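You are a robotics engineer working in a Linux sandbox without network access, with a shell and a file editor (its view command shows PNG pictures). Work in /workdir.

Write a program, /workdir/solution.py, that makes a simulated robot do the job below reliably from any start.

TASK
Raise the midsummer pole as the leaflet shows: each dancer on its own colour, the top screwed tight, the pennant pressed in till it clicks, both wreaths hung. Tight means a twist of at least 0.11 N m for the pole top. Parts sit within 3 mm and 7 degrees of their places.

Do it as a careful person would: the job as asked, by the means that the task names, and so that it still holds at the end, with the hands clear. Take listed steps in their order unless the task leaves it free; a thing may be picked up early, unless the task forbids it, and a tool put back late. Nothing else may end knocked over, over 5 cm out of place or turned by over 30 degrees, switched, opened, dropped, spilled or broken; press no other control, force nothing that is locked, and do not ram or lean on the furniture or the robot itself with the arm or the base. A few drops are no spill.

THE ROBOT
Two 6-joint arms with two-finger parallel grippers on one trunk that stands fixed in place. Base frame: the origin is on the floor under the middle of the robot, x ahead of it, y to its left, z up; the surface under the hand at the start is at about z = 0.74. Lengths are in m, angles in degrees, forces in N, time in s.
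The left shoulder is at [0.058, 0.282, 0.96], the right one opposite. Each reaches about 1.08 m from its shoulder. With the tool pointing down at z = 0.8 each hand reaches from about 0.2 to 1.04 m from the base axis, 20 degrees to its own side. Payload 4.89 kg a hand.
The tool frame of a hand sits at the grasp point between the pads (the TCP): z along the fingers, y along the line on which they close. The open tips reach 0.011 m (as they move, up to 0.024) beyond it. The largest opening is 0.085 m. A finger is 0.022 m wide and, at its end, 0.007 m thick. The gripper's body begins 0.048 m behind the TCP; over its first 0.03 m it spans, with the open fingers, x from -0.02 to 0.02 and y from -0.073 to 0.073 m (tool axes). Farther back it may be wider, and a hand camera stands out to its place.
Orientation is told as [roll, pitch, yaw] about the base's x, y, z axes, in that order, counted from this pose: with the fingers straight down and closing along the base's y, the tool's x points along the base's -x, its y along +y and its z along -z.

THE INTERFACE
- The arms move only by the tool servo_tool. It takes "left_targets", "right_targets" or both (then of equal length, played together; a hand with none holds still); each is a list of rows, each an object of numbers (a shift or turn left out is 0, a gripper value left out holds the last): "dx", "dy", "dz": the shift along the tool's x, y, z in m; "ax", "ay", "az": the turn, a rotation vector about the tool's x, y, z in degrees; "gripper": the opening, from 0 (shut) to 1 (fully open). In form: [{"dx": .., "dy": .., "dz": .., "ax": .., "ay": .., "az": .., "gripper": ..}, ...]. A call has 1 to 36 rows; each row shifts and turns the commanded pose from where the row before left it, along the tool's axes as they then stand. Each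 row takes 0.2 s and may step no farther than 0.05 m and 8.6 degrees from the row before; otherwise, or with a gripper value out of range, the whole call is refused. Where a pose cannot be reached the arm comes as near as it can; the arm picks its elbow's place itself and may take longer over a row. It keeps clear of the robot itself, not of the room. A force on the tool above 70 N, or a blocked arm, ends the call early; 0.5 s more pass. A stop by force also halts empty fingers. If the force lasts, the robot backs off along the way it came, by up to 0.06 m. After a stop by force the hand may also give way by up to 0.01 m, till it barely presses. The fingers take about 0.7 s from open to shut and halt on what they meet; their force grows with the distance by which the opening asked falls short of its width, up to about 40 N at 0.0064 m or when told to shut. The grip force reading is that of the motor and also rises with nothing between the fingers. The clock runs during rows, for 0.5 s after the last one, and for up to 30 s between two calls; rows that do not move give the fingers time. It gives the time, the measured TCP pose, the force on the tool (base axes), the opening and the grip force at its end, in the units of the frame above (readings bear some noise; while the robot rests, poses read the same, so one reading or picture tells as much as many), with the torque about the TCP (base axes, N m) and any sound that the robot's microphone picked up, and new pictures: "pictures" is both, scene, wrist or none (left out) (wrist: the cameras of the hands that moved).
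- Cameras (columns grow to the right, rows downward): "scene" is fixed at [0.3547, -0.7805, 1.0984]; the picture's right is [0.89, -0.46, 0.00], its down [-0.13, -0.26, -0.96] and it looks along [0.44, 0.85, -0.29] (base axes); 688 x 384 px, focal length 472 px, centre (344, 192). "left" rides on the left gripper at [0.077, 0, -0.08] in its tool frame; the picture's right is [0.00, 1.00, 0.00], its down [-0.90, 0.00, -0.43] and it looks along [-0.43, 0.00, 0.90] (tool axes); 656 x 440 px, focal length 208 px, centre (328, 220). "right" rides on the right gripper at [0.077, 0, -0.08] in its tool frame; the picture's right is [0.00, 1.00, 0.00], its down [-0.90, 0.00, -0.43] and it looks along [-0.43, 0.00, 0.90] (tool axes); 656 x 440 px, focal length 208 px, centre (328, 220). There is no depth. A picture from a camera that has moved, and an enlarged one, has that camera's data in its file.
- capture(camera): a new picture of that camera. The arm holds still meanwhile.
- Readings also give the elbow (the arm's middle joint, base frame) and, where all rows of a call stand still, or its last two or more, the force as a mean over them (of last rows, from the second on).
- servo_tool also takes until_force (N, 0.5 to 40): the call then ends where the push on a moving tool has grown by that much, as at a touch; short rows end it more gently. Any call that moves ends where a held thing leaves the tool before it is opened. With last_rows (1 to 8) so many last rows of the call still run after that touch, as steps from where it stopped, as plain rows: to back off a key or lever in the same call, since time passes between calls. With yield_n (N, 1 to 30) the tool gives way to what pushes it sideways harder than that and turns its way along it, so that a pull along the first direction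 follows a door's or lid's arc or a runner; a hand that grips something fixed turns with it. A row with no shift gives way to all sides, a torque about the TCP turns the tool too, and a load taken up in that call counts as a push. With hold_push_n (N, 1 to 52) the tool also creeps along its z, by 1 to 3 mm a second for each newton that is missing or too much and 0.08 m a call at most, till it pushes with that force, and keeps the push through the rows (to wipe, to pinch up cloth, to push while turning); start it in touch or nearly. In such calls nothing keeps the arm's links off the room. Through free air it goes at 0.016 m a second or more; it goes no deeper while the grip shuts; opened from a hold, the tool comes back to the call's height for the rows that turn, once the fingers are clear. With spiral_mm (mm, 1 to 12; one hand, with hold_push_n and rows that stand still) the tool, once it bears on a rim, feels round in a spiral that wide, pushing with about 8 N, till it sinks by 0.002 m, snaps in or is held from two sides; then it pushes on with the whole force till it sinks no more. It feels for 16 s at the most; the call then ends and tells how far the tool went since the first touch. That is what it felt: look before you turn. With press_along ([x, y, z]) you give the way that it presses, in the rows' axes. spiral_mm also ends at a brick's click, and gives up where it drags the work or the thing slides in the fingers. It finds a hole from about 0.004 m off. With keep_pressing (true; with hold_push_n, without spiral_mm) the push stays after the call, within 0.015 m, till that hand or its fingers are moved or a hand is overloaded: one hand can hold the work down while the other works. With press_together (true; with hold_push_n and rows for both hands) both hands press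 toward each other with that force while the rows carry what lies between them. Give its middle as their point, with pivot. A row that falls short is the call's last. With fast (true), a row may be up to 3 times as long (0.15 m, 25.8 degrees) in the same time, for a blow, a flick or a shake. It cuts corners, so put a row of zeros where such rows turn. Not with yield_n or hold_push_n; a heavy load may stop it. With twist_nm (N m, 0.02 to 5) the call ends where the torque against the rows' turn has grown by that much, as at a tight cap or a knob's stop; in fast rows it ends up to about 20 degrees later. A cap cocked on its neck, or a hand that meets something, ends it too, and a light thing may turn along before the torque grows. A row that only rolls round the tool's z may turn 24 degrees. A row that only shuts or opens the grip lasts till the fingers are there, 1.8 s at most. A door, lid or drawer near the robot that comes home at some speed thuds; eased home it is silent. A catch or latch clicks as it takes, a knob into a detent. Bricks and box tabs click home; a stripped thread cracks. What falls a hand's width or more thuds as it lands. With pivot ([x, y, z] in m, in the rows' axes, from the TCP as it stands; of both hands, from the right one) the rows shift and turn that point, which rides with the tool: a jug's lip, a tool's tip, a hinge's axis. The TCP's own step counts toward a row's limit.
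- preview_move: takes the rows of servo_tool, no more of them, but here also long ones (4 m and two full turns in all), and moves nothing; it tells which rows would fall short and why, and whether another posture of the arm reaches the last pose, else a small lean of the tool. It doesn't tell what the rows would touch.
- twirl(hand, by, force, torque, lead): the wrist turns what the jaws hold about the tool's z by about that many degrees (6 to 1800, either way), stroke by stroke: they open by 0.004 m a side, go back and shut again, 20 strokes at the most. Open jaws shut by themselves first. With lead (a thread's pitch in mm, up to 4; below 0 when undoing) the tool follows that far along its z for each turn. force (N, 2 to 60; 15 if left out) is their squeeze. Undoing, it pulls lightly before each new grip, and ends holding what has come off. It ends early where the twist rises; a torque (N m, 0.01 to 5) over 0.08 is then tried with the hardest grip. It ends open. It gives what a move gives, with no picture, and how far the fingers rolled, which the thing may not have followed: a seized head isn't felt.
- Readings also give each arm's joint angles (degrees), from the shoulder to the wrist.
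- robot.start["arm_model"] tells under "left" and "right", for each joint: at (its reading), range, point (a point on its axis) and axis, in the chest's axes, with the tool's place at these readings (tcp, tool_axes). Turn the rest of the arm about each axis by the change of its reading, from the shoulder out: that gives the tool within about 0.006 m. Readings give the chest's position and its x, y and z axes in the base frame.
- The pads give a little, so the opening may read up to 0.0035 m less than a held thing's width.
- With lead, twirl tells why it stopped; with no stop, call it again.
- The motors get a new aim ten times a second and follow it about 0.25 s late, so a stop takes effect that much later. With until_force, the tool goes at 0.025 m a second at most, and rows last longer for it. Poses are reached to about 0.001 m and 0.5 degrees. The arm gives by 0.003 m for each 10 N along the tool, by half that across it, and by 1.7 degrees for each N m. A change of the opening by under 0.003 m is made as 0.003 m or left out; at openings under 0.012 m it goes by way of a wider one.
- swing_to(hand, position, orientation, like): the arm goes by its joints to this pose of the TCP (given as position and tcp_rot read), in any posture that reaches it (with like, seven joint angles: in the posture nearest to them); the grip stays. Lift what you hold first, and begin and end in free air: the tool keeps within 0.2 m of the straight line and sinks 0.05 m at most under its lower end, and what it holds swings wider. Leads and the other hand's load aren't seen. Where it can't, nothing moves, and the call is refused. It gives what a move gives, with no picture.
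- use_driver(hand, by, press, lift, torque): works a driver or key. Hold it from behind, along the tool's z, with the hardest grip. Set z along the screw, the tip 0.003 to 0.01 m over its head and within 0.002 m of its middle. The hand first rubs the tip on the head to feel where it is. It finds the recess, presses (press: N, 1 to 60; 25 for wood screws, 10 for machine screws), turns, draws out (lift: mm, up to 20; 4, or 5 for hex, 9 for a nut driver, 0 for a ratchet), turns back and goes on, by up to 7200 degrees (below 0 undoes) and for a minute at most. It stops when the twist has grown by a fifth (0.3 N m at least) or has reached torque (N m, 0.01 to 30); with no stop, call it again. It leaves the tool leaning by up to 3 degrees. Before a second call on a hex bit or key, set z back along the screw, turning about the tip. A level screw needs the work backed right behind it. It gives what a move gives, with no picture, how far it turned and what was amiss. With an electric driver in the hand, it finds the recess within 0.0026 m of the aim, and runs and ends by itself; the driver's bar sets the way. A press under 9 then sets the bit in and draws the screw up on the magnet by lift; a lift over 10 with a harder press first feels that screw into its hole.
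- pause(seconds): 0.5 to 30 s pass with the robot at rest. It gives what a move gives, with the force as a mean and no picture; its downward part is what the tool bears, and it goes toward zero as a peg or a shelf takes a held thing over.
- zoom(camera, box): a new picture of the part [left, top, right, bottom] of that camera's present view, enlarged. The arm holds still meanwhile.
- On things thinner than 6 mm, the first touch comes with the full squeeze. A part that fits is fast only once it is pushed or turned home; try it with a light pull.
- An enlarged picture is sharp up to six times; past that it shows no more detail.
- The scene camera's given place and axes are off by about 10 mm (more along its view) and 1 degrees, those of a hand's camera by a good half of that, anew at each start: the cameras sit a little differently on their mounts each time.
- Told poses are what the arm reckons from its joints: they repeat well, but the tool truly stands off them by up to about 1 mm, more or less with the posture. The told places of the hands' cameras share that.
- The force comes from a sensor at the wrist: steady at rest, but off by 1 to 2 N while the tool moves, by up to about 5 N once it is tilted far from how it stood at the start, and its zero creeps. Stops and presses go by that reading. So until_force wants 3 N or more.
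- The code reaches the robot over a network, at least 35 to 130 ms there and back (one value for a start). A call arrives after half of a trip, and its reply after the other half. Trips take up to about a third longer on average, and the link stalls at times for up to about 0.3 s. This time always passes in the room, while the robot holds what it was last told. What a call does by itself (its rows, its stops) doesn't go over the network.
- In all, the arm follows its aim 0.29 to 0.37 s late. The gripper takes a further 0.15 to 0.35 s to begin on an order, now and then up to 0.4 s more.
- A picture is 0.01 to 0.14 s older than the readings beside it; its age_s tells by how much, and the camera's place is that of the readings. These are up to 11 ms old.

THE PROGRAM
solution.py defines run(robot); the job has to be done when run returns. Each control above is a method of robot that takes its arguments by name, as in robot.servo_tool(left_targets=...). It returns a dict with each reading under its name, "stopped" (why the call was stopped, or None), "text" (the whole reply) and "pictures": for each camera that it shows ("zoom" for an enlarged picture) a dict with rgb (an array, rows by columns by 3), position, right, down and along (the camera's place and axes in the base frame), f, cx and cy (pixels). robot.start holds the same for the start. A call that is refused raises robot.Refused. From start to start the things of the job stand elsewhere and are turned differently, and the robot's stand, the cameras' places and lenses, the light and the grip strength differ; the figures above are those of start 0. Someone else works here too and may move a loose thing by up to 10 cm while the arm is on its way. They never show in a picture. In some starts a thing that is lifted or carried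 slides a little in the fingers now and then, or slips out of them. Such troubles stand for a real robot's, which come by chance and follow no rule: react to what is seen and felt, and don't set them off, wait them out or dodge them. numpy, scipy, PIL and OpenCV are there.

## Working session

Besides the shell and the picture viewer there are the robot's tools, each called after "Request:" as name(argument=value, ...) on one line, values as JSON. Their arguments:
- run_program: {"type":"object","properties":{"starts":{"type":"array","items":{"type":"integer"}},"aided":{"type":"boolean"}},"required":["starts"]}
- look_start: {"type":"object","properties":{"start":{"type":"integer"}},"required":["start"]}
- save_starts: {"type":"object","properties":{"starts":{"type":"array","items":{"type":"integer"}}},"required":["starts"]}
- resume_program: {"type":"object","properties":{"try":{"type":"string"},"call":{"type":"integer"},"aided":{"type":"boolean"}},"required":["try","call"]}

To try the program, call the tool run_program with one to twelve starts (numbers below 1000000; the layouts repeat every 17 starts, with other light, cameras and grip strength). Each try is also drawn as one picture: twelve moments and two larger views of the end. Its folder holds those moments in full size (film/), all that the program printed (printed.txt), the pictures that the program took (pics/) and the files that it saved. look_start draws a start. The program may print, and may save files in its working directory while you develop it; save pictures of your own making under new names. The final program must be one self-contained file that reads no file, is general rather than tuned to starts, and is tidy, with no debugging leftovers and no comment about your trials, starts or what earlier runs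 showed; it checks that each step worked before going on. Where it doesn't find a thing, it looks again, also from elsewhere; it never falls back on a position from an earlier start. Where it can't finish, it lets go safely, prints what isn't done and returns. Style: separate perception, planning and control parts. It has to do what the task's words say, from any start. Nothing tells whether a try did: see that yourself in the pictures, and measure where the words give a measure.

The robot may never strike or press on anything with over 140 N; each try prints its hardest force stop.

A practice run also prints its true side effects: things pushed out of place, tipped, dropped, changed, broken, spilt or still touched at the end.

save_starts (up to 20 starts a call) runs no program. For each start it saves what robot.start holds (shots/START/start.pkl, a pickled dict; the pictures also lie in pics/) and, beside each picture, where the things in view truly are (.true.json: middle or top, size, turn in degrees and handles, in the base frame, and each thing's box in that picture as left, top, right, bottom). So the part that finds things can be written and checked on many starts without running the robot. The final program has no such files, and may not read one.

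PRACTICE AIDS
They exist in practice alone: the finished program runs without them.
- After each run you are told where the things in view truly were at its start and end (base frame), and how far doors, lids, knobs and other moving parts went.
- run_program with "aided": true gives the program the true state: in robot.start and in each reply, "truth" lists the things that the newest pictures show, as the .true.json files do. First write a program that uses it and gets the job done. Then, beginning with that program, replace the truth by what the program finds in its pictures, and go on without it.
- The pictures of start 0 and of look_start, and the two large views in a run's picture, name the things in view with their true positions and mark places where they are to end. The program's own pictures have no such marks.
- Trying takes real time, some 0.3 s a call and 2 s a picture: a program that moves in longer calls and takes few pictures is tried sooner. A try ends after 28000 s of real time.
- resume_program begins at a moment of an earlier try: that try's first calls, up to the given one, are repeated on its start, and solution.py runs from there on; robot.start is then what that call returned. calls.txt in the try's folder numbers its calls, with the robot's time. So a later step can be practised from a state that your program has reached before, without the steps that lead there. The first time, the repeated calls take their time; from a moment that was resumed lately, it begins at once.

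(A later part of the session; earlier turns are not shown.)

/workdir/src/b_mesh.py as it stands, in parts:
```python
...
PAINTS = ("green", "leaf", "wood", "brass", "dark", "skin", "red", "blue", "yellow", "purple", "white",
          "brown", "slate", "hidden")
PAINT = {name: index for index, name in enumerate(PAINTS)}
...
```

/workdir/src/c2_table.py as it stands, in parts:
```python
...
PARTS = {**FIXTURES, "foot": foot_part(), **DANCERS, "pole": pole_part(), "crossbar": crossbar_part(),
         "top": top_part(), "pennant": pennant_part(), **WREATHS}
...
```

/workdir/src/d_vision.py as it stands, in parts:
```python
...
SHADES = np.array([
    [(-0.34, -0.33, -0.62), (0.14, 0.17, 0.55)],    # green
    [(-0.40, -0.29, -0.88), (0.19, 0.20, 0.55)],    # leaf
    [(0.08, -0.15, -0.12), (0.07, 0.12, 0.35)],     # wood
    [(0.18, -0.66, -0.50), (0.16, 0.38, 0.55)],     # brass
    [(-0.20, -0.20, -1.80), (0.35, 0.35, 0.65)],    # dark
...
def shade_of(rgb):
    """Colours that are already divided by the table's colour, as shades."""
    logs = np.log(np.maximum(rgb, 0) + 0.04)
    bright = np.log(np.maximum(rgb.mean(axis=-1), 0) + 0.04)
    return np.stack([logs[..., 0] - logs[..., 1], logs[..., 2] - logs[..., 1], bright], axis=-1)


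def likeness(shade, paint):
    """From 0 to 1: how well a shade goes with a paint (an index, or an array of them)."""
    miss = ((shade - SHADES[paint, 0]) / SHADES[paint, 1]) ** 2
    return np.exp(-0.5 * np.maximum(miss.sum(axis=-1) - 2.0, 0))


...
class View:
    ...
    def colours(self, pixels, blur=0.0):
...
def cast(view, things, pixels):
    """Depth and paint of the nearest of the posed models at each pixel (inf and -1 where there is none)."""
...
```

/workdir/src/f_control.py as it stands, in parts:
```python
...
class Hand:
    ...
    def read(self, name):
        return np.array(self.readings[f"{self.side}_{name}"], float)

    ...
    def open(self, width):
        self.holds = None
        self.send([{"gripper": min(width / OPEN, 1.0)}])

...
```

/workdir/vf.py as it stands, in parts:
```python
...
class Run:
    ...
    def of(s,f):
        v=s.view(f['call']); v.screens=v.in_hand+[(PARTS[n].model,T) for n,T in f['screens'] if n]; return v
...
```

```bash
cd /workdir && cat dev_tail.py vf.py dev.py truth.py mont.py; ls runs | tail -20; ls runs/015_start0
```

```text
# ---- development only
import pickle as _pickle, time as _time, traceback as _tb, os as _os
_T = []; _LOG = []; _DEPTH = [0]; _NOW = [0.0]; _LAST = [None]
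def _note(*a): _T.append('%4d %6.1f ' % (len(_LOG), _NOW[0]) + '  ' * _DEPTH[0] + ' '.join(str(x) for x in a))
def _v(v, k=1, d=1): return '[' + ' '.join('%.*f' % (d, x * k) for x in np.ravel(v)) + ']'
def _show(a):
    if isinstance(a, str): return a
    if isinstance(a, Hand): return a.side
    if isinstance(a, Carry): return 'carry(%.1f %s w%.0f c%.1f tilt%.0f sp%.0f goal%s)' % (a.cost, a.side, a.grip.width * 1e3, a.grip.cost, angle_between(a.grip.tool[:3, 2], -Z), a.spare * 1e3, _v(a.goal[:3, 3], 1e3, 0))
    if isinstance(a, np.ndarray) and a.shape == (4, 4): return _v(a[:3, 3], 1e3)
    if isinstance(a, np.ndarray) and a.shape == (3,): return _v(a, 1e3)
    if isinstance(a, (float, bool, np.bool_)): return '%.4g' % a
    return ''
class _Rec:
    def __init__(self, robot):
        self._r = robot; self.start = robot.start; self.Refused = robot.Refused; _LOG.append(('start', {}, robot.start))
    def __getattr__(self, name):
        def call(**k):
            out = getattr(self._r, name)(**k)
            slim = dict(out); slim['pictures'] = {c: {q: w for q, w in p.items() if q != 'rgb'} for c, p in out.get('pictures', {}).items()}
            _LOG.append((name, k, slim)); _NOW[0] = out.get('time', _NOW[0])
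            odd = [l[:110] for l in out['text'].split('\n') if name == 'servo_tool' and l and not l.startswith(('left_', 'right_', 'time', 'chest', 'left joints', 'right joints', 'stops so', 'hardest'))]
            if odd: _note('!!', odd)
            return out
        return call
def _wrap(cls, name, after=None):
    f = getattr(cls, name)
    def g(self, *a, **k):
        if not after: _note(name, *[_show(x) for x in a])
        _DEPTH[0] += 1
        try: out = f(self, *a, **k)
        except Mishap as e:
            if not getattr(e, 'said', 0): _note('MISHAP', e); e.said = 1; _SAID.append('%d:%s' % (len(_LOG), e))
            raise
        finally: _DEPTH[0] -= 1
        if after: _note(name, *[_show(x) for x in a], '->', _show(out), after(self, a, out))
        return out
    setattr(cls, name, g)
_SAID = []
def _hs(h, a, out): return 'at%s F%s M%s w%.1f' % (_v(h.tool[:3, 3], 1e3), _v(h.read('wrist_force')), _v(h.read('moment'), 1, 2), h.opening * 1e3)
for _n, _f in list(vars(Job).items()):
    if callable(_f) and _n not in ('__init__', 'seating', 'left_to_do', 'advance', 'bring_foot', 'carry_out', 'look_at', 'look_at_parent', 'look_at_foot', 'look_in_hand', 'travel'): _wrap(Job, _n)
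_wrap(Job, 'travel', lambda s, a, o: 'lean %.0f roll %.0f' % (angle_between(a[0].tool[:3, 2], -Z), a[0].roll))
for _n in ('feel', 'shut', 'rest'): _wrap(Hand, _n, _hs)
_wrap(Hand, 'roll_by', lambda h, a, o: 'roll %.0f ' % h.roll + _hs(h, a, o))
_wrap(Hand, 'trim', lambda h, a, o: 'err%s %.1f' % (_v(h.tool[:3, 3] - a[0][:3, 3], 1e3), gap(h.tool, a[0])[1]))
_FITS = []
def _fitnote(tag, name, frame, r, ax=np.eye(3)):
    _note('~', tag, name, 'sup %.2f sc %.2f' % (r.support, r.score), 'at', _v(r.frame[:3, 3], 1e3), 'd', _v((r.frame[:3, 3] - frame[:3, 3]) @ ax, 1e3), _v(turn_vector(r.frame[:3, :3] @ frame[:3, :3].T) @ ax))
_fit_part, _find, _calibrate, _pih = fit_part, find, calibrate, pose_in_hand; _QUIET = [0]
def fit_part(views, name, frame, spread, reaches=COARSE[1:], axes=np.eye(3), pivot=None):
    r = _fit_part(views, name, frame, spread, reaches, axes, pivot)
    if not _QUIET[0]:
        _fitnote({ON_LEVEL: 'level', IN_SEAT: 'seat', SLID: 'slid', ANYHOW: 'any'}.get(tuple(spread), 'firm'), name, frame, r, axes)
        if len(views) == 1: _FITS.append(dict(call=len(_LOG) - 1, name=name, frame=frame, out=r.frame, camera=views[0].camera, tool=views[0].tool, spread=tuple(spread), axes=axes, pivot=pivot, sup=r.support, score=r.score,
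            screens=[(next((n for n, p in PARTS.items() if p.model is m), None), f) for m, f in views[0].screens]))
    return r
def find(views, scene, name, *a, **k):
    _QUIET[0] += 1
    try: r = _find(views, scene, name, *a, **k)
    finally: _QUIET[0] -= 1
    if len(views) > 1 or not r: _note('~ find', name, r and 'sup %.2f sc %.2f at %s yaw %.0f zz %.2f' % (r.support, r.score, _v(apply(r.frame, PARTS[name].model.centre), 1e3), heading(r.frame[:3, 0]), r.frame[2, 2]))
    return r
def calibrate(s, foot):
    m, f, miss = _calibrate(s, foot); d = inverse(CAMERA) @ m
    _note('~ mount', _v(d[:3, 3], 1e3, 2), _v(turn_vector(d[:3, :3]), 1, 2), 'foot', _v(f[:3, 3], 1e3), 'n', len(s), 'miss %.2f' % (miss * 1e3))
    return m, f, miss
_run = run; _JOBS = []; _init = Job.__init__
def _keep(self, robot): _JOBS.append(self); _init(self, robot)
Job.__init__ = _keep
def run(robot):
    t0 = _time.process_time()
    try: _run(_Rec(robot))
    except Exception: _note(_tb.format_exc()); print(_tb.format_exc()[-500:])
    finally:
        if _SAID: print('mishaps', _SAID)
        print('sim %.0f cpu %.0f calls %d' % (_NOW[0], _time.process_time() - t0, len(_LOG)))
        open('trace.txt', 'w').write('\n'.join(_T) + '\n')
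        _pickle.dump(dict(log=_LOG, fits=_FITS, colours={s: e.table_colour for s, e in _JOBS[-1].eyes.items()}, mounts={s: e.mount for s, e in _JOBS[-1].eyes.items()}, frames=_JOBS[-1].scene.frames), open('log.pkl', 'wb'))
# offline access to the fits of a run:  vf.py RUN call[:index] ...
import sys,glob,pickle,numpy as np,cv2
from PIL import Image
from mont import mont
np.set_printoptions(precision=2,suppress=True,linewidth=160)
G=globals()
for _n in 'a_geometry b_mesh c_parts c2_table d_vision d2_sight e_plan'.split(): exec(compile(open(f'/workdir/src/{_n}.py').read(),_n,'exec'),G)
from dev import overlay
class Run:
    def __init__(s,name):
        s.dir=glob.glob(f'/workdir/runs/{name}*')[0] if '_' not in name else f'/workdir/runs/{name}'; s.name=name
        vars(s).update(pickle.load(open(s.dir+'/log.pkl','rb'))); s.files={}
        fs=sorted(glob.glob(s.dir+'/pics/*.png'),key=lambda f:int(f.split('/')[-1].split('_')[0])); fs=[f for f in fs if not f.split('/')[-1].startswith('000_')]
        cs=[i for i,e in enumerate(s.log) if e[0] in('zoom','capture')]; s.files=dict(zip(cs[::-1],fs[::-1]))
    def state(s,call):
        return next(e[2] for e in s.log[call::-1] if 'left_opening' in e[2])
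    def view(s,call):
        name,k,out=s.log[call]; side=k['camera']; pic=dict(list(out['pictures'].values())[0]); pic['rgb']=np.array(Image.open(s.files[call]).convert('RGB'))
        st=s.state(call); tool=pose(st[side+'_position'],Rotation.from_euler('xyz',st[side+'_tcp_rot'],degrees=True).as_matrix()@DOWN)
        v=View(pic,tool@s.mounts[side],s.colours[side]); v.tool=tool; v.side=side; v.in_hand=[(fingers_model(st[side+'_opening']),tool)]; v.screens=v.in_hand; v.raw=pic['rgb']
        return v
    def of(s,f):
        v=s.view(f['call']); v.screens=v.in_hand+[(PARTS[n].model,T) for n,T in f['screens'] if n]; return v
    def at(s,call): return [f for f in s.fits if f['call']==call]
def show(v,name,frame,reach=None,gamma=.6):
    keep=v.rgb; v.rgb=np.clip(keep,0,9)**gamma; v2=v.blurred
    img=overlay(G,v,[(PARTS[name].model,frame)],1,None,None); v.rgb=keep
    if reach:
        _,e,_,me=match(v,PARTS[name].model,frame,reach)
        for u in e[me>0]: cv2.circle(img,(int(u[0]),int(u[1])),1,(0,255,255),-1)
    return img
if __name__=='__main__':
    ims=[]
    for a in sys.argv[1:]:
        if 'start' in a: R=Run(a); continue
        c,_,i=a.partition(':'); fs=R.at(int(c)-1)      # numbers as in trace.txt
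        if not fs: ims.append(R.view(int(c)-1).raw); continue
        f=fs[int(i or 0)]; ims.append(show(R.of(f),f['name'],f['out'],.001))
    mont(ims,'/workdir/tmp/m.png',2 if len(ims)<5 else 3,1 if len(ims)<5 else .75)
import pickle,numpy as np,cv2
from PIL import Image
from mont import mont
np.set_printoptions(precision=2,suppress=True,linewidth=160)
def load(*names,G):
    for n in names: exec(compile(open(f'src/{n}.py').read(),n,'exec'),G)
def told(q):
    from scipy.spatial.transform import Rotation
    T=np.eye(4); T[:3,:3]=Rotation.from_matrix(np.array([q['right'],q['down'],q['along']]).T).as_matrix(); T[:3,3]=q['position']; return T
def overlay(G,view,things,scale=1,crop=None,reach=None):
    img=np.clip(view.rgb*np.array([190,178,155]),0,255).astype(np.uint8)
    img=cv2.resize(img,None,fx=scale,fy=scale,interpolation=cv2.INTER_CUBIC)
    allp=[]
    for m,T in things:
        pts,px,n,a,b=G['outline'](view,m,T,1500); allp.append(px)
        for u in px*scale: 
            if 0<=u[1]<img.shape[0] and 0<=u[0]<img.shape[1]: img[int(u[1]),int(u[0])]=(255,0,255)
        if reach:
            _,e,_,me=G['match'](view,m,T,reach)
            for u in (e*scale)[me>0]: cv2.circle(img,(int(u[0]),int(u[1])),1,(0,255,255),-1)
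    if crop:
        c=np.vstack(allp); 
        if len(c):
            c=(c.min(0)+c.max(0))/2*scale
            x0=int(np.clip(c[0]-crop[0]/2,0,max(0,img.shape[1]-crop[0]))); y0=int(np.clip(c[1]-crop[1]/2,0,max(0,img.shape[0]-crop[1]))); img=img[y0:y0+crop[1],x0:x0+crop[0]]
    return img
def shapefit(G,build,P,free,groups,reaches=(.004,.002,.001,.0006,.0005),prior=None,verbose=True):
    """groups: list of [views, frame, spread]; P dict of params"""
    P=dict(P); P0=dict(P)
    for reach in reaches:
        M=build(**P); D=[(build(**{**P,k:P[k]+0.01}).points-M.points)/0.01 for k in free]
        A=M.points[M.edges[:,0]];B=M.points[M.edges[:,1]]
        n=len(free)+6*len(groups); H=np.zeros((n,n)); g=np.zeros(n); allm=[]
        for gi,(views,T,spread) in enumerate(groups):
            piv=G['apply'](T,M.centre)
            for v in views:
                pts,e,nn,me=G['match'](v,M,T,reach)
                if not len(pts): continue
                d=B-A; t=np.clip(((pts[:,None]-A)*d).sum(-1)/np.maximum((d*d).sum(-1),1e-16),0,1)
                k=np.linalg.norm(A+t[...,None]*d-pts[:,None],axis=-1).argmin(1); t=t[np.arange(len(k)),k][:,None]
                w=G['apply'](T,pts); px,dep=v.project(w)
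                pull=np.c_[nn,-(nn*(px-v.middle)).sum(1)/v.f]@v.camera[:3,:3].T
                J=np.zeros((len(pts),n))
                for i,Dk in enumerate(D): J[:,i]=(((Dk[M.edges[k,0]]*(1-t)+Dk[M.edges[k,1]]*t)@T[:3,:3].T)*pull).sum(1)
                o=len(free)+6*gi; J[:,o:o+3]=pull; J[:,o+3:o+6]=np.cross(w-piv,pull)
                r=((e-px)*nn).sum(1)*dep/v.f; s=np.maximum(.5*reach,.5*dep/v.f)
                W=me/(1+(r/s)**2)**2/(2*s)**2; H+=J.T@(J*W[:,None]); g+=J.T@(W*r); allm.append(r[me>0])
            o=len(free)+6*gi
            H[o:o+6,o:o+6]+=np.diag(np.maximum(np.array(spread)*np.repeat([1,np.pi/180],3),1e-7)**-2.)
        H[:len(free),:len(free)]+=np.eye(len(free))/(prior or 2)**2
        x=np.linalg.solve(H,g)
        for i,k in enumerate(free): P[k]+=x[i]
        for gi,gr in enumerate(groups):
            c=x[len(free)+6*gi:][:6]; gr[1]=G['shifted'](G['turned'](gr[1],G['turn'](np.degrees(c[3:])),G['apply'](gr[1],M.centre)),c[:3])
    sd=np.sqrt(np.diag(np.linalg.inv(H)))
    if verbose: print(' '.join(f'{k}={P[k]:.2f}(±{sd[i]:.2f})' for i,k in enumerate(free)),'| med abs res mm',round(np.median(np.abs(np.concatenate(allm)))*1e3,3))
    return P
import json,glob,pickle
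def things(s):
    out={}
    for c in ('scene','left','right'):
        for t in json.load(open(f'shots/{s}/pics/000_{c}.true.json'))['things']:
            out[(t['name'],tuple(t['centre']))]=t
    return list(out.values())
if __name__=='__main__':
    for s in range(17):
        d=pickle.load(open(f'shots/{s}/start.pkl','rb'))
        print('==',s,d['left_position'],d['right_position'],d['chest position'],d['pictures']['scene']['position'],d['pictures']['scene']['f'],d['pictures']['left']['f'])
        for t in sorted(things(s),key=lambda t:t['name']):
            print('  ',t['name'],t['centre'],t['size'],t['yaw'],t['tilt'],t['foot_top_z'], {k:v for k,v in t.items() if k not in ('name','centre','size','yaw','tilt','foot_top_z','box')} or '')
import sys
from PIL import Image, ImageDraw
def mont(files,out,cols=3,scale=1.0,label=True):
    ims=[Image.open(f).convert('RGB') if isinstance(f,str) else Image.fromarray(f) for f in files]
    ims=[m.resize((int(m.width*scale),int(m.height*scale)),Image.LANCZOS) if scale!=1 else m for m in ims]
    w=max(m.width for m in ims);h=max(m.height for m in ims)
    W=Image.new('RGB',(w*cols,h*((len(ims)+cols-1)//cols)))
    for i,m in enumerate(ims):
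        if label and isinstance(files[i],str): ImageDraw.Draw(m).text((3,3),files[i].split('/')[-1],fill=(255,0,255))
        W.paste(m,(w*(i%cols),h*(i//cols)))
    W.save(out)
if __name__=='__main__':
    mont(sys.argv[3:],'tmp/m.png',int(sys.argv[1]),float(sys.argv[2]))
012_start2
012_start3
012_start4
012_start5
012_start6
012_start7
012_start8
013_start10
013_start11
013_start12
013_start13
013_start14
013_start15
013_start16
013_start9
014_start0
015_start0
015_start1
015_start3
015_start5
calls.txt
film
film.png
log.pkl
pics
printed.txt
solution.py
trace.txt
```

```bash
cd /workdir && cat mock.py; python - <<'E'
import json,glob
f=sorted(glob.glob('shots/0/*/*.true.json')+glob.glob('shots/0/*.true.json'))
print(f)
print(open(f[0]).read()[:1500])
E
```

```text
# crude offline stand-in for the robot: catches logic errors only
import sys,os,pickle,time,numpy as np,cv2
import solution as S
from solution import *
class Refused(Exception): pass
def truth(s):
    F=pickle.load(open(f'/workdir/tmp/found{s}.pkl','rb')); out={}
    for k,v in F.items():
        if k=='wreath': out['left wreath'],out['right wreath']=sorted(v,key=lambda f:-f[1,3])
        else: out[{'bar':'crossbar','pen':'pennant'}.get(k,k+' dancer' if k in COLOURS else k)]=v[0]
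    return out
class Mock:
    Refused=Refused
    def __init__(s,layout,events=()):
        s.F=truth(layout); s.t=0; s.events=list(events); s.rng=np.random.default_rng(layout)
        s.T={h:pose((.655,.29*k,1.014),DOWN) for h,k in SIDES.items()}; s.w={h:.085 for h in SIDES}; s.held={h:None for h in SIDES}
        s.M={h:CAMERA@pose(s.rng.normal(0,.003,3),turn(s.rng.normal(0,.3,3))) for h in SIDES}; s.roll={h:0 for h in SIDES}
        s.fitted=[]; s.screwed=0; s.push=0; s.text=''; s.lifts={}
        s.start=s.reply(None); s.start['pictures']={h:s.pic(h) for h in SIDES}
    def reply(s,stopped):
        r=dict(stopped=stopped,text=s.text,time=s.t,pictures={}); s.text=''
        for h in SIDES:
            T=s.T[h]; r[h+'_position']=list(np.round(T[:3,3],4)); r[h+'_tcp_rot']=list(np.round(Rotation.from_matrix(T[:3,:3]@DOWN.T).as_euler('xyz',degrees=True),1))
            r[h+'_opening']=s.w[h]; r[h+'_wrist_force']=[0,0,s.push]; r[h+'_moment']=[0,0,min(.3,max(0,s.screwed-1300)*.007) if s.held[h] and s.held[h][0]=='top' else 0]
            r[h+'_joint angles']=[0]*6+[s.roll[h]]
        return r
    def scene(s):
        sc=Scene(); sc.frames=s.F; return sc
    def pic(s,h,box=None):
        W,H,f,c=656,440,208.,np.array([328.,220.])
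        if box is not None: z=W/(box[2]-box[0]); f*=z; c=(c-box[:2])*z
        C=s.T[h]@s.M[h]; img=np.zeros((H*2,W*2,3),np.float32); img[:]=1; polys=[]
        for m,T in [(PARTS[n].model,T) for n,T in s.F.items()]+[(fingers_model(s.w[h]),s.T[h])]:
            P=apply(inverse(C)@T,m.points); u=(f*P[:,:2]/np.maximum(P[:,2:],1e-3)+c)*2-.5
            ok=(((apply(inverse(T),C[:3,3])-m.middles)*m.normals).sum(1)>0)&(P[m.faces,2].min(1)>.005)&(np.abs(u[m.faces]).max((1,2))<3e4)
            col=paint_colours(m.paints)*(.9+.15*(m.normals@T[2,:3]))[:,None]
            if m is PARTS['foot'].model: col[m.paints==PAINT['hidden']]=paint_colours(PAINT['wood'])
            big=m is PARTS['foot'].model or any(m is p.model for p in FIXTURES.values())
            d=np.linalg.norm(P[m.faces].mean(1),axis=1)
            if big: d=10-np.arange(len(d))*1e-5+(m is PARTS['leaflet'].model)
            polys+=[(d[i],np.int32(u[m.faces[i]]*16),col[i]) for i in np.flatnonzero(ok)]
        for d,p,col in sorted(polys,key=lambda q:-q[0]): cv2.fillConvexPoly(img,p,tuple(map(float,col)),cv2.LINE_8,4)
        img=cv2.resize(img,(W,H),interpolation=cv2.INTER_AREA)*[180,168,145]+s.rng.normal(0,1.5,(H,W,3))
        return dict(rgb=np.clip(img,0,255).astype(np.uint8),f=f,cx=c[0],cy=c[1])
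    def capture(s,camera): return dict(text='',pictures={camera:s.pic(camera)})
    def zoom(s,camera,box): return dict(text='',pictures={'zoom':s.pic(camera,np.array(box))})
    def drop(s,n):
        p=PARTS[n]; rs=p.fallen or p.laid; c=apply(s.F[n],p.model.centre)
        s.F[n]=pose((c[0]+s.rng.normal(0,.015),c[1]+s.rng.normal(0,.015),.74),turn(Z,s.rng.uniform(0,360)))@rs[s.rng.integers(len(rs))]
    def servo_tool(s,until_force=None,twist_nm=None,hold_push_n=None,**k):
        (key,rows),=k.items(); h=key.split('_')[0]; assert 1<=len(rows)<=36; stopped=None
        for r in rows:
            d=np.array([r.get(q,0) for q in('dx','dy','dz')]); a=np.array([r.get(q,0) for q in('ax','ay','az')])
            if norm(d)>.05 or norm(a)>(24 if norm(a[:2])<1e-6 and norm(d)<1e-9 else 8.6): raise Refused(str(r))
            new=s.T[h]@pose(d,turn(a)); s.t+=.2; H=s.held[h]
            if H and H[0] not in s.fitted and H[0]!='foot':
                n=H[0]; f=new@H[1]; p=PARTS[n]
                if apply(f,p.model.points)[:,2].min()<.7395 and until_force: stopped='touch'; break
                if p.parent in s.F and (p.parent in s.fitted or p.parent=='foot'):
                    seats,way=s.scene().seats(n); off=f[:3,3]-seats[0][:3,3]
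                    if norm(np.cross(off,way))<.003 and -.0005<off@way-(-.001 if n=='pennant' else 0) and n not in WREATHS:
                        if until_force: stopped='touch'; s.T[h]=shifted(new,-way*(off@way+.001*(n=='pennant'))); s.F[n]=s.T[h]@H[1]; break
                        if n=='pennant' and d[2]>0:
                            s.push+=3.3
                            if s.push>15: s.text='heard: snap'
                            continue
                if s.events and s.events[0][1]==n and f[2,3]-s.lifts[n]>.04 and s.events[0][0]!='move':
                    e=s.events.pop(0)[0]
                    if e=='drop': s.drop(n); s.held[h]=H=None; s.w[h]=0; stopped='left'; break
                    s.held[h]=H=(n,pose((.002,0,.003),turn(Y,6))@H[1])
            s.T[h]=new
            j=joints_for(h,new); s.roll[h]=j[5] if j is not None else s.roll[h]+a[2]
            if s.events and s.events[0][0]=='move' and norm(new[:3,3]-s.F[s.events[0][1]][:3,3])<.15:
                n=s.events.pop(0)[1]; s.F[n]=shifted(s.F[n],[-.03,.05,0])
            if H:
                n=H[0]
                if n=='foot' or n=='pole' and n in s.fitted:
                    ch=new@H[1]@inverse(s.F[n])
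                    for q in ['foot']+s.fitted: s.F[q]=ch@s.F[q]
                elif n=='top' and n in s.fitted:
                    s.screwed+=a[2]; s.F[n]=shifted(s.scene().seats(n)[0][0],-Z*THREAD_START*min(1,s.screwed/1300))
                    if twist_nm and s.screwed>1308: stopped='twist'; break
                else: s.F[n]=new@H[1]
            if 'gripper' in r:
                w=r['gripper']*.085; s.t+=.6; s.push=0
                if w>s.w[h]:
                    if H and H[0] in ORDER and H[0] not in s.fitted and PARTS[H[0]].parent in s.fitted+['foot']:
                        seat=PARTS[H[0]].nearest(s.F[H[0]],s.scene().seats(H[0])[0][0]); g=gap(seat,s.F[H[0]])
                        if g[0]<.005: s.fitted.append(H[0]); s.F[H[0]]=shifted(seat,-.003*Z*(H[0] in WREATHS)); print(H[0][:6],'%.1f/%.1f'%(g[0]*1e3,g[1]),end=' ',flush=True)
                    s.held[h]=None; s.w[h]=w
                else:
                    s.w[h]=w
                    if w==0:
                        c=[(gap(f@turn4@g.tool,new)[0]+gap(f@turn4@g.tool,new)[1]/5000,n,g) for n,f0 in s.F.items() if norm(f0[:3,3]-new[:3,3])<.25 for f in [PARTS[n].squared(f0)] for turn4 in [np.eye(4)] for g in PARTS[n].grips+PARTS[n].spare_grips+POLE_HOLDS*(n=='pole')]
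                        e,n,g=min(c,key=lambda q:q[0])
                        if e<.012: s.held[h]=(n,inverse(new)@s.F[n]); s.w[h]=g.width; s.lifts[n]=s.F[n][2,3]
        s.t+=.5
        return s.reply(stopped)
if __name__=='__main__':
    ev=[tuple(a.replace('_',' ').split(':')) for a in sys.argv[2:]]
    os.makedirs(f'tmp/mock{sys.argv[1]}',exist_ok=True); m=Mock(int(sys.argv[1]),ev); os.chdir(f'tmp/mock{sys.argv[1]}')
    S.run(m); print('fitted',len(m.fitted),'screwed %.0f'%m.screwed)
['shots/0/pics/000_left.true.json', 'shots/0/pics/000_right.true.json', 'shots/0/pics/000_scene.true.json']
{"time_s": 0.0, "things": [{"name": "maypole foot", "centre": [0.788, 0.043, 0.756], "size": [0.15, 0.15, 0.032], "yaw": 178.0, "tilt": 0, "foot_top_z": [0.74, 0.772], "box": [159, 199, 246, 272]}, {"name": "peg dancer", "centre": [0.921, 0.183, 0.766], "size": [0.024, 0.024, 0.052], "yaw": -146.0, "tilt": 0, "foot_top_z": [0.74, 0.792], "box": [277, 283, 291, 308]}, {"name": "peg dancer", "centre": [0.676, -0.112, 0.766], "size": [0.024, 0.024, 0.052], "yaw": -149.0, "tilt": 0, "foot_top_z": [0.74, 0.792], "box": [60, 172, 107, 193]}, {"name": "peg dancer", "centre": [0.662, -0.025, 0.766], "size": [0.024, 0.024, 0.052], "yaw": -141.0, "tilt": 0, "foot_top_z": [0.74, 0.792], "box": [115, 163, 155, 183]}, {"name": "peg dancer", "centre": [0.651, 0.175, 0.766], "size": [0.024, 0.024, 0.052], "yaw": -129.0, "tilt": 0, "foot_top_z": [0.74, 0.792], "box": [251, 156, 273, 176]}, {"name": "peg dancer", "centre": [0.813, 0.467, 0.766], "size": [0.024, 0.024, 0.052], "yaw": 96.0, "tilt": 0, "foot_top_z": [0.74, 0.792], "box": [416, 241, 438, 258]}, {"name": "garlanded pole", "centre": [0.81, -0.29, 0.842], "size": [0.021, 0.021, 0.191], "yaw": -90.0, "tilt": 0, "foot_top_z": [0.747, 0.938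], "box": [0, 247, 32, 270]}, {"name": "crossbar", "centre": [0.714, -0.315, 0.746], "size": [0.17, 0.02, 0.012], "yaw": 142.0, "tilt": 0, "foot_top_z": [0.74, 0.752], "box": [0, 173, 4, 209]}, {"name": "flower wreath", "centre": [0.731, 0.396, 0.747], "size": [0.06, 0.018, 0.074], "yaw": 165.0, "til
```

```bash
cd /workdir && export OMP_NUM_THREADS=1 OPENBLAS_NUM_THREADS=1 && sed -n 1,400p runs/015_start1/trace.txt | cut -c1-170 | sed -n 30,110p
```

```text
  34   98.5     ~ firm foot sup 0.83 sc 0.98 at [878.6 139.8 744.9] d [-4.2 -2.6 5.6] [-0.0 0.1 0.0]
  35  104.8     travel right [701.7 66.4 1014.9]  ->  lean 34 roll -48
  36  104.8     ~ firm foot sup 0.83 sc 0.98 at [879.2 141.5 746.5] d [-6.6 -2.4 7.1] [-0.0 0.4 1.0]
  37  111.0     travel right [767.5 63.0 981.4]  ->  lean 29 roll -9
  38  111.0     ~ firm foot sup 0.82 sc 0.98 at [881.3 141.3 747.6] d [-6.2 -2.8 8.2] [0.1 0.4 0.1]
  39  117.2     travel right [746.7 0.4 1014.9]  ->  lean 34 roll 28
  40  117.2     ~ firm foot sup 0.83 sc 0.98 at [882.9 139.7 747.9] d [-6.0 -3.6 8.5] [0.3 0.4 -0.1]
  41  123.3     travel right [846.4 48.4 1000.7]  ->  lean 22 roll 74
  42  123.3     ~ firm foot sup 1.00 sc 0.99 at [885.9 138.8 748.2] d [-2.9 -1.2 8.9] [0.4 0.1 0.2]
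  43  129.7     travel right [664.5 -55.8 1006.0]  ->  lean 52 roll 119
  44  129.7     ~ firm foot sup 0.85 sc 0.98 at [882.7 136.4 745.8] d [-5.6 -2.1 6.5] [0.5 0.1 0.7]
  44  129.7     ~ mount [-1.45 -5.57 6.24] [-0.25 0.03 -0.40] foot [884.9 141.4 740.7] n 7 miss 0.40
  44  129.7   seek   
  44  129.7     ~ find leaflet sup 1.00 sc 0.70 at [1154.2 51.0 874.8] yaw -104 zz 1.00
  44  129.7     ~ find rack sup 1.00 sc 0.94 at [811.1 -147.3 752.7] yaw -90 zz 1.00
  44  129.7     ~ find stand sup 1.00 sc 0.92 at [808.5 470.4 800.2] yaw 88 zz 1.00
  44  129.7     ~ find feeder sup 1.00 sc 0.87 at [789.7 717.3 778.4] yaw -88 zz 1.00
  44  129.7     ~ find foot sup 0.94 sc 0.97 at [884.8 142.6 756.7] yaw -146 zz 1.00
  44  129.7     ~ find purple dancer sup 0.61 sc 0.97 at [785.9 397.1 766.7] yaw -0 zz 1.00
  44  129.7     ~ find red dancer sup 0.71 sc 0.97 at [714.2 183.4 766.7] yaw -0 zz 1.00
  44  129.7     ~ find blue dancer sup 0.69 sc 0.94 at [713.1 330.1 766.7] yaw -0 zz 1.00
  44  129.7     ~ find yellow dancer sup 0.57 sc 0.98 at [888.5 304.2 766.7] yaw -0 zz 1.00
  44  129.7     ~ find crossbar sup 0.96 sc 0.96 at [715.2 9.0 746.7] yaw 62 zz 1.00
  44  129.7     ~ find left wreath sup 0.92 sc 0.94 at [675.7 613.1 748.9] yaw -170 zz 0.07
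  44  129.7     ~ find right wreath sup 0.69 sc 0.86 at [858.6 589.8 748.9] yaw -54 zz 0.07
  44  129.7     ~ find pole sup 0.81 sc 0.91 at [810.2 -189.8 842.9] yaw 94 zz 1.00
  44  129.7     ~ find pennant sup 0.51 sc 0.87 at [836.0 -105.0 777.7] yaw 9 zz 1.00
  44  129.7     ~ find top sup 0.64 sc 0.92 at [911.7 -20.7 753.1] yaw -32 zz -0.07
  44  129.7     ~ find white dancer sup 0.64 sc 0.81 at [654.6 361.6 766.7] yaw 0 zz 1.00
  44  129.7 set_aside crossbar carry(0.6 right w20 c0.0 tilt0 sp16 goal[680 -300 741])
  44  129.7   grasp right crossbar carry(0.6 right w20 c0.0 tilt0 sp16 goal[680 -300 741])
  46  167.4     travel right [715.3 9.1 817.0] ->  lean 0 roll -38
  48  169.1     ~ level crossbar sup 0.93 sc 0.97 at [715.3 8.9 740.7] d [0.1 -0.1 0.0] [0.0 -0.0 0.0]
  50  174.2     feel [-0.0 -0.0 -50.0]  -> 0 at[715.1 8.6 768.0] F[0.8 0.4 1.2] M[-0.05 0.13 0.01] w36.4
  51  175.6     shut ->  at[715.1 8.5 767.8] F[0.8 0.4 1.3] M[-0.02 0.13 0.00] w20.0
  51  175.6   lift right crossbar
  52  178.3     feel [0.0 0.0 40.0]  -> 0 at[714.8 8.7 807.2] F[1.4 0.1 0.0] M[-0.01 0.20 -0.02] w20.0
  53  183.6   travel right [680.0 -300.0 792.1] ->  lean 0 roll -33
  54  183.6   ~ firm crossbar sup 0.92 sc 0.96 at [679.6 -300.4 765.3] d [0.5 0.0 -0.0] [-0.1 0.0 0.0]
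  54  183.6   ~ slid crossbar sup 0.93 sc 0.96 at [679.5 -300.4 765.4] d [0.5 0.1 -0.1] [-0.3 0.0 0.0]
  56  187.9     !! ['stopped in row 7 (right hand): the force on the tool changed by as much as was asked; the commanded pose now l']
  56  187.9   feel [-0.0 -0.0 -14.0]  0.002 -> 1 at[680.2 -300.4 767.7] F[0.9 0.1 1.0] M[-0.01 0.15 0.01] w20.0
  56  187.9   release right 0.05 0.0279
  59  192.1   ~ level crossbar sup 0.96 sc 0.97 at [680.3 -300.5 740.8] d [0.4 -0.5 0.0] [0.0 -0.0 -0.0]
  59  192.1 slide_foot carry(0.3 left w70 c0.0 tilt0 sp16 goal[720 20 741])
  59  192.1   grasp left foot carry(0.3 left w70 c0.0 tilt0 sp16 goal[720 20 741])
  63  205.8     travel left [860.8 178.1 830.1] ->  lean 0 roll -48
  65  206.8     ~ level foot sup 0.83 sc 0.99 at [884.6 143.5 740.5] d [-0.1 0.8 -0.1] [0.2 0.1 0.2]
  67  212.4     feel [-0.2 0.1 -50.0]  -> 0 at[860.8 178.9 780.5] F[0.6 -0.3 -0.4] M[0.04 0.10 0.02] w85.1
  68  214.7     shut ->  at[860.7 178.9 780.7] F[0.5 -0.8 0.3] M[0.01 0.25 0.00] w70.4
  70  222.5   release left 0.05 0.0861
  73  226.7   ~ level foot sup 0.86 sc 0.98 at [719.8 19.4 740.5] d [-0.2 -0.6 -0.1] [-0.0 0.3 -0.2]
  73  226.7 fit_in blue dancer carry(0.1 left w23 c0.0 tilt0 sp16 goal[736 70 762])
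  73  226.7   grasp left blue dancer carry(0.1 left w23 c0.0 tilt0 sp16 goal[736 70 762])
  75  233.3     travel left [713.0 330.1 830.9] ->  lean 0 roll -4
  77  235.1     ~ level blue dancer sup 0.91 sc 0.95 at [712.8 330.5 740.7] d [-0.3 0.4 -0.0] [-0.0 0.0 -0.0]
  79  240.5     feel [-0.0 -0.0 -58.5]  -> 0 at[712.6 330.9 772.4] F[0.5 -0.1 -0.3] M[0.02 0.08 0.02] w39.2
  80  242.1     shut ->  at[712.5 330.9 772.3] F[0.4 0.0 -0.2] M[0.00 0.07 0.02] w22.9
  80  242.1   lift left blue dancer
  81  244.4     feel [0.0 0.0 30.0]  -> 0 at[712.1 330.9 801.0] F[0.8 -0.2 -1.0] M[0.04 0.11 -0.01] w22.9
  81  244.4   insert left  [736.6 69.8 794.1]
  83  250.8     travel left [736.5 70.1 829.0] ->  lean 1 roll 17
  84  250.8     ~ firm blue dancer sup 0.31 sc 0.76 at [736.6 70.1 796.7] d [-0.0 0.6 0.0] [0.2 -0.0 0.0]
  84  250.8     ~ slid blue dancer sup 0.42 sc 0.76 at [736.9 69.9 797.5] d [-0.4 0.4 -0.8] [0.6 -2.0 -0.0]
  84  250.8     ~ slid blue dancer sup 0.42 sc 0.76 at [737.0 69.9 797.3] d [-2.8 0.4 -0.4] [0.6 -9.9 -0.1]
  84  250.8     ~ slid blue dancer sup 0.41 sc 0.76 at [737.0 69.9 797.4] d [1.9 0.4 -0.6] [0.5 6.0 0.1]
  84  250.8     ~ slid blue dancer sup 0.45 sc 0.76 at [737.1 69.8 797.1] d [-6.3 0.4 0.6] [0.6 -21.8 -0.3]
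  84  250.8     ~ slid blue dancer sup 0.10 sc 0.31 at [742.6 69.3 797.4] d [-0.3 -0.1 0.2] [-0.1 -5.0 -0.1]
  85  250.8     ~ level foot sup 0.97 sc 0.99 at [720.3 19.6 740.4] d [0.5 0.2 -0.1] [0.2 -0.1 -0.1]
  87  253.7     ~ firm blue dancer sup 0.47 sc 0.76 at [737.1 70.2 778.1] d [-0.0 0.1 -0.0] [-0.1 0.0 -0.0]
  87  253.7     ~ slid blue dancer sup 0.43 sc 0.76 at [736.9 70.2 778.7] d [0.2 0.1 -0.6] [-0.3 -0.4 -0.0]
  87  253.7     ~ slid blue dancer sup 0.44 sc 0.76 at [736.9 70.2 778.6] d [-2.2 0.1 -0.4] [-0.3 -8.3 -0.1]
  87  253.7     ~ slid blue dancer sup 0.44 sc 0.78 at [736.9 70.2 778.7] d [2.6 0.1 -0.4] [-0.3 7.6 0.1]
  87  253.7     ~ slid blue dancer sup 0.16 sc 0.73 at [723.0 68.8 779.4] d [8.2 -1.3 0.1] [1.7 10.6 -0.4]
  87  253.7     ~ slid blue dancer sup 0.17 sc 0.24 at [748.7 69.9 780.2] d [-5.7 -0.1 -1.3] [0.0 -10.9 -0.2]
  88  253.7     ~ level foot sup 0.90 sc 0.98 at [720.5 19.5 740.3] d [0.3 -0.1 -0.1] [0.2 -0.0 -0.1]
  92  260.2     trim [737.6 68.9 806.7] ->  err[0.9 0.1 0.2] 0.3
  93  262.6       !! ['stopped in row 9 (left hand): the force on the tool changed by as much as was asked; the commanded pose now li']
  93  262.6     feel [-0.1 0.1 -17.0]  0.002 -> 1 at[738.2 69.0 794.3] F[0.6 -0.8 0.4] M[0.09 0.09 0.01] w22.9
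  93  262.6   release left 0.0585 0.0308
  96  266.8   ~ seat blue dancer sup 0.98 sc 0.95 at [737.2 69.6 762.5] d [-0.2 -0.0 -0.0] [-0.3 0.0 0.0]
```

```bash
cd /workdir && export OMP_NUM_THREADS=1 OPENBLAS_NUM_THREADS=1 && python vf.py 015_start1 77 84 87 96 && python - <<'E'
from PIL import Image
print(Image.open('/workdir/tmp/m.png').size)
E
```

```text
(1312, 880)
```

View /workdir/tmp/m.png

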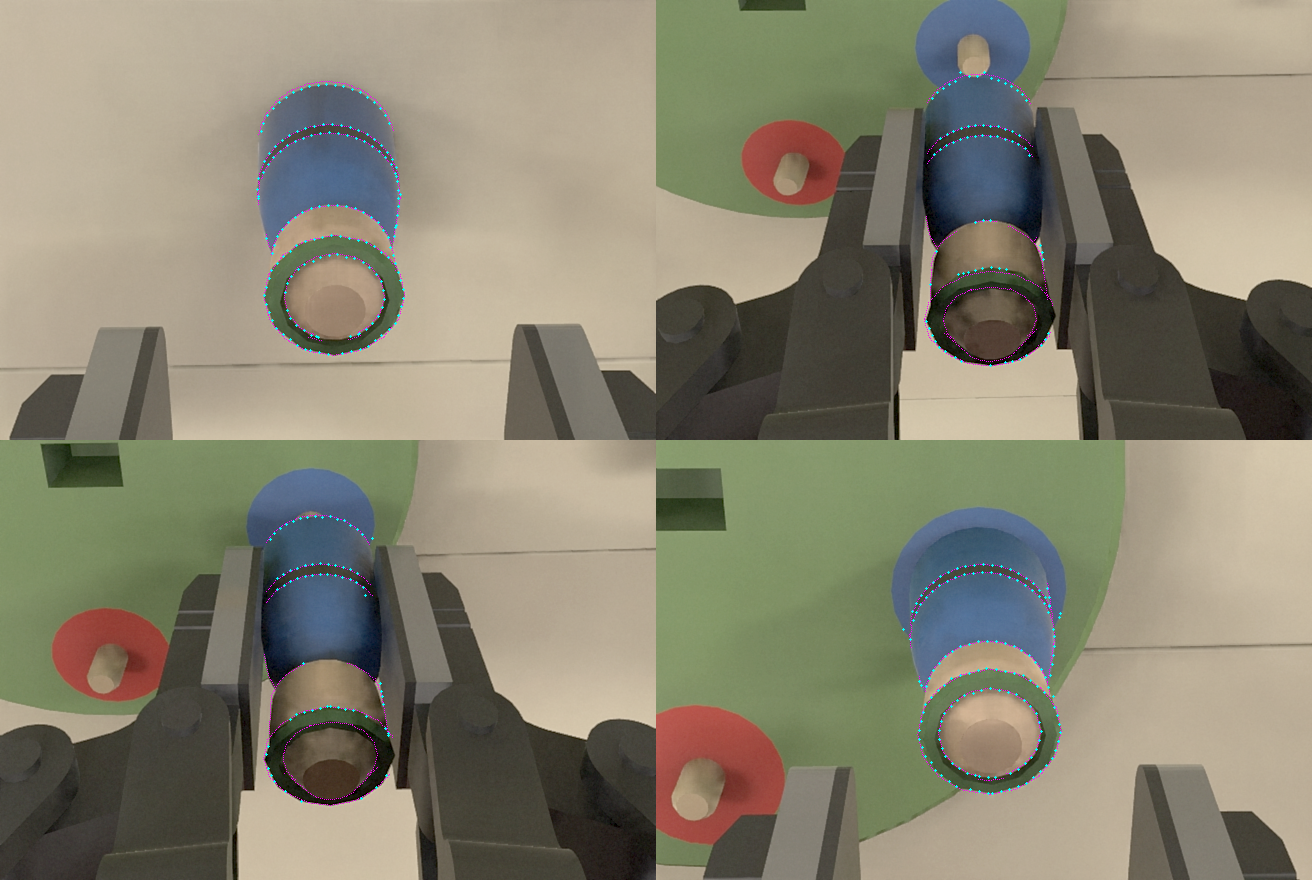

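```bash
cd /workdir && export OMP_NUM_THREADS=1 OPENBLAS_NUM_THREADS=1 && cat > t7.py <<'E'
from vf import *
import collections
D=collections.defaultdict(list)
for s in (0,1,3,5):
    R=Run(f'015_start{s}')
    seen=set()
    for f in R.fits:
        if f['call'] in seen or f['spread'][1]!=0.001 or f['spread'][2]!=0.0001: continue
        seen.add(f['call'])
        if s==0 and f['name']=='pole': continue
        v=R.of(f); m=PARTS[f['name']].model
        g=np.stack(np.meshgrid(np.arange(4,652,5.),np.arange(4,436,5.)),-1)
        d,p=[np.concatenate(x) for x in zip(*[cast(v,[(m,f['out'])]+v.in_hand[:1],q) for q in np.array_split(g.reshape(-1,2),4)])]
        p=p.reshape(g.shape[:2])
        for k in np.unique(p):
            if k<0 or k==PAINT['hidden']: continue
            mk=cv2.erode((p==k).astype(np.uint8),np.ones((3,3)))>0
            if mk.any(): D[PAINTS[k]].append(v.colours(g[mk],1))
for k,x in D.items():
    x=np.vstack(x); sh=shade_of(x); raw=np.log(np.maximum(x,1e-3)); 
    print(k,SHADES[PAINT[k],0],len(x))
    for lo,hi in ((-.4,1),(-.8,-.4),(-1.2,-.8),(-1.6,-1.2),(-2,-1.6),(-4,-2)):
        q=(sh[:,2]>lo)&(sh[:,2]<=hi)
        if q.mean()>.02: print('   ',lo,'%.2f'%q.mean(),np.median(sh[q],0),sh[q].std(0)[:2],'like %.2f'%likeness(sh[q],PAINT[k]).mean())
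E
python t7.py
```

```text
leaf [-0.4  -0.29 -0.88] 4087
    -0.8 0.09 [-0.37 -0.36 -0.77] [0.07 0.05] like 0.98
    -1.2 0.39 [-0.37 -0.35 -0.96] [0.04 0.05] like 1.00
    -1.6 0.26 [-0.34 -0.4  -1.38] [0.06 0.08] like 0.96
    -2 0.14 [-0.34 -0.41 -1.8 ] [0.07 0.1 ] like 0.48
    -4 0.11 [-0.24 -0.32 -2.29] [0.11 0.14] like 0.08
skin [ 0.15 -0.09 -0.08] 11695
    -0.4 0.15 [ 0.12 -0.14 -0.28] [0.02 0.05] like 1.00
    -0.8 0.28 [ 0.11 -0.13 -0.6 ] [0.02 0.06] like 0.69
    -1.2 0.25 [ 0.12 -0.14 -0.97] [0.04 0.07] like 0.10
    -1.6 0.19 [ 0.13 -0.16 -1.38] [0.06 0.08] like 0.00
    -2 0.10 [ 0.13 -0.25 -1.74] [0.09 0.08] like 0.00
    -4 0.03 [ 0.14 -0.28 -2.2 ] [0.07 0.11] like 0.00
blue [-0.44  0.58 -0.72] 3594
    -0.4 0.03 [-0.5   0.64 -0.36] [0.02 0.01] like 1.00
    -0.8 0.38 [-0.45  0.55 -0.67] [0.07 0.05] like 1.00
    -1.2 0.35 [-0.43  0.53 -0.9 ] [0.09 0.07] like 0.99
    -1.6 0.10 [-0.43  0.54 -1.37] [0.11 0.15] like 0.69
    -2 0.07 [-0.45  0.6  -1.77] [0.11 0.17] like 0.15
    -4 0.06 [-0.34  0.6  -2.25] [0.1  0.15] like 0.01
white [-0.02  0.06  0.03] 3843
    -0.4 0.73 [-0.05  0.02 -0.09] [0.01 0.04] like 0.97
    -0.8 0.13 [-0.05  0.02 -0.56] [0.02 0.06] like 0.42
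    -1.2 0.08 [-0.04  0.02 -0.99] [0.03 0.07] like 0.03
    -1.6 0.04 [-0.05 -0.02 -1.35] [0.03 0.1 ] like 0.00
red [ 1.   -0.03 -0.78] 3680
    -0.8 0.17 [ 0.87 -0.06 -0.73] [0.11 0.08] like 1.00
    -1.2 0.49 [ 0.92 -0.1  -1.01] [0.11 0.11] like 0.99
    -1.6 0.17 [ 0.87 -0.09 -1.34] [0.16 0.13] like 0.78
    -2 0.07 [ 0.99 -0.08 -1.79] [0.25 0.13] like 0.18
    -4 0.09 [ 0.85 -0.03 -2.32] [0.29 0.09] like 0.01
yellow [ 0.16 -1.   -0.32] 4596
    -0.4 0.09 [ 0.17 -1.13 -0.36] [0.02 0.18] like 1.00
    -0.8 0.52 [ 0.15 -1.14 -0.58] [0.02 0.16] like 1.00
    -1.2 0.18 [ 0.13 -1.11 -0.95] [0.03 0.18] like 0.58
    -1.6 0.10 [ 0.15 -1.19 -1.39] [0.03 0.19] like 0.05
    -2 0.07 [ 0.17 -1.12 -1.76] [0.04 0.2 ] like 0.00
    -4 0.04 [ 0.2  -0.78 -2.19] [0.07 0.26] like 0.00
dark [-0.2 -0.2 -1.8] 134
    -0.8 0.02 [-0.03 -0.06 -0.76] [0.01 0.01] like 0.63
    -1.2 0.02 [-0.03 -0.02 -0.97] [0.04 0.13] like 0.95
    -1.6 0.18 [-0.   -0.01 -1.49] [0.03 0.07] like 1.00
    -2 0.18 [-0.3  -0.42 -1.95] [0.16 0.19] like 1.00
    -4 0.59 [-0.05 -0.11 -2.18] [0.14 0.15] like 0.84
purple [ 0.29  0.7  -0.68] 5747
    -0.8 0.05 [ 0.24  0.68 -0.77] [0.04 0.05] like 1.00
    -1.2 0.30 [ 0.25  0.64 -0.97] [0.05 0.09] like 0.98
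    -1.6 0.26 [ 0.17  0.51 -1.41] [0.06 0.12] like 0.46
    -2 0.18 [ 0.2   0.57 -1.77] [0.09 0.18] like 0.09
    -4 0.21 [ 0.2   0.51 -2.38] [0.1  0.22] like 0.00
brass [ 0.18 -0.66 -0.5 ] 2659
    -0.4 0.05 [ 0.13 -0.51 -0.23] [0.02 0.07] like 0.99
    -0.8 0.15 [ 0.16 -0.61 -0.61] [0.03 0.09] like 1.00
    -1.2 0.29 [ 0.17 -0.73 -0.99] [0.06 0.11] like 0.98
    -1.6 0.20 [ 0.22 -0.88 -1.37] [0.11 0.2 ] like 0.48
    -2 0.24 [ 0.57 -0.76 -1.87] [0.44 0.24] like 0.06
    -4 0.08 [ 0.28 -0.66 -2.22] [0.27 0.19] like 0.01
green [-0.34 -0.33 -0.62] 1813
    -0.8 0.59 [-0.3  -0.33 -0.6 ] [0.02 0.04] like 1.00
    -1.2 0.35 [-0.29 -0.35 -0.92] [0.02 0.06] like 1.00
    -1.6 0.04 [-0.32 -0.48 -1.3 ] [0.04 0.09] like 0.78
wood [ 0.08 -0.15 -0.12] 7436
    -0.4 0.14 [ 0.06 -0.17 -0.35] [0.02 0.04] like 0.99
    -0.8 0.28 [ 0.06 -0.18 -0.53] [0.02 0.04] like 0.84
    -1.2 0.31 [ 0.05 -0.22 -1.  ] [0.02 0.06] like 0.10
    -1.6 0.17 [ 0.07 -0.22 -1.38] [0.07 0.07] like 0.01
    -2 0.09 [ 0.09 -0.3  -1.76] [0.07 0.09] like 0.00
```

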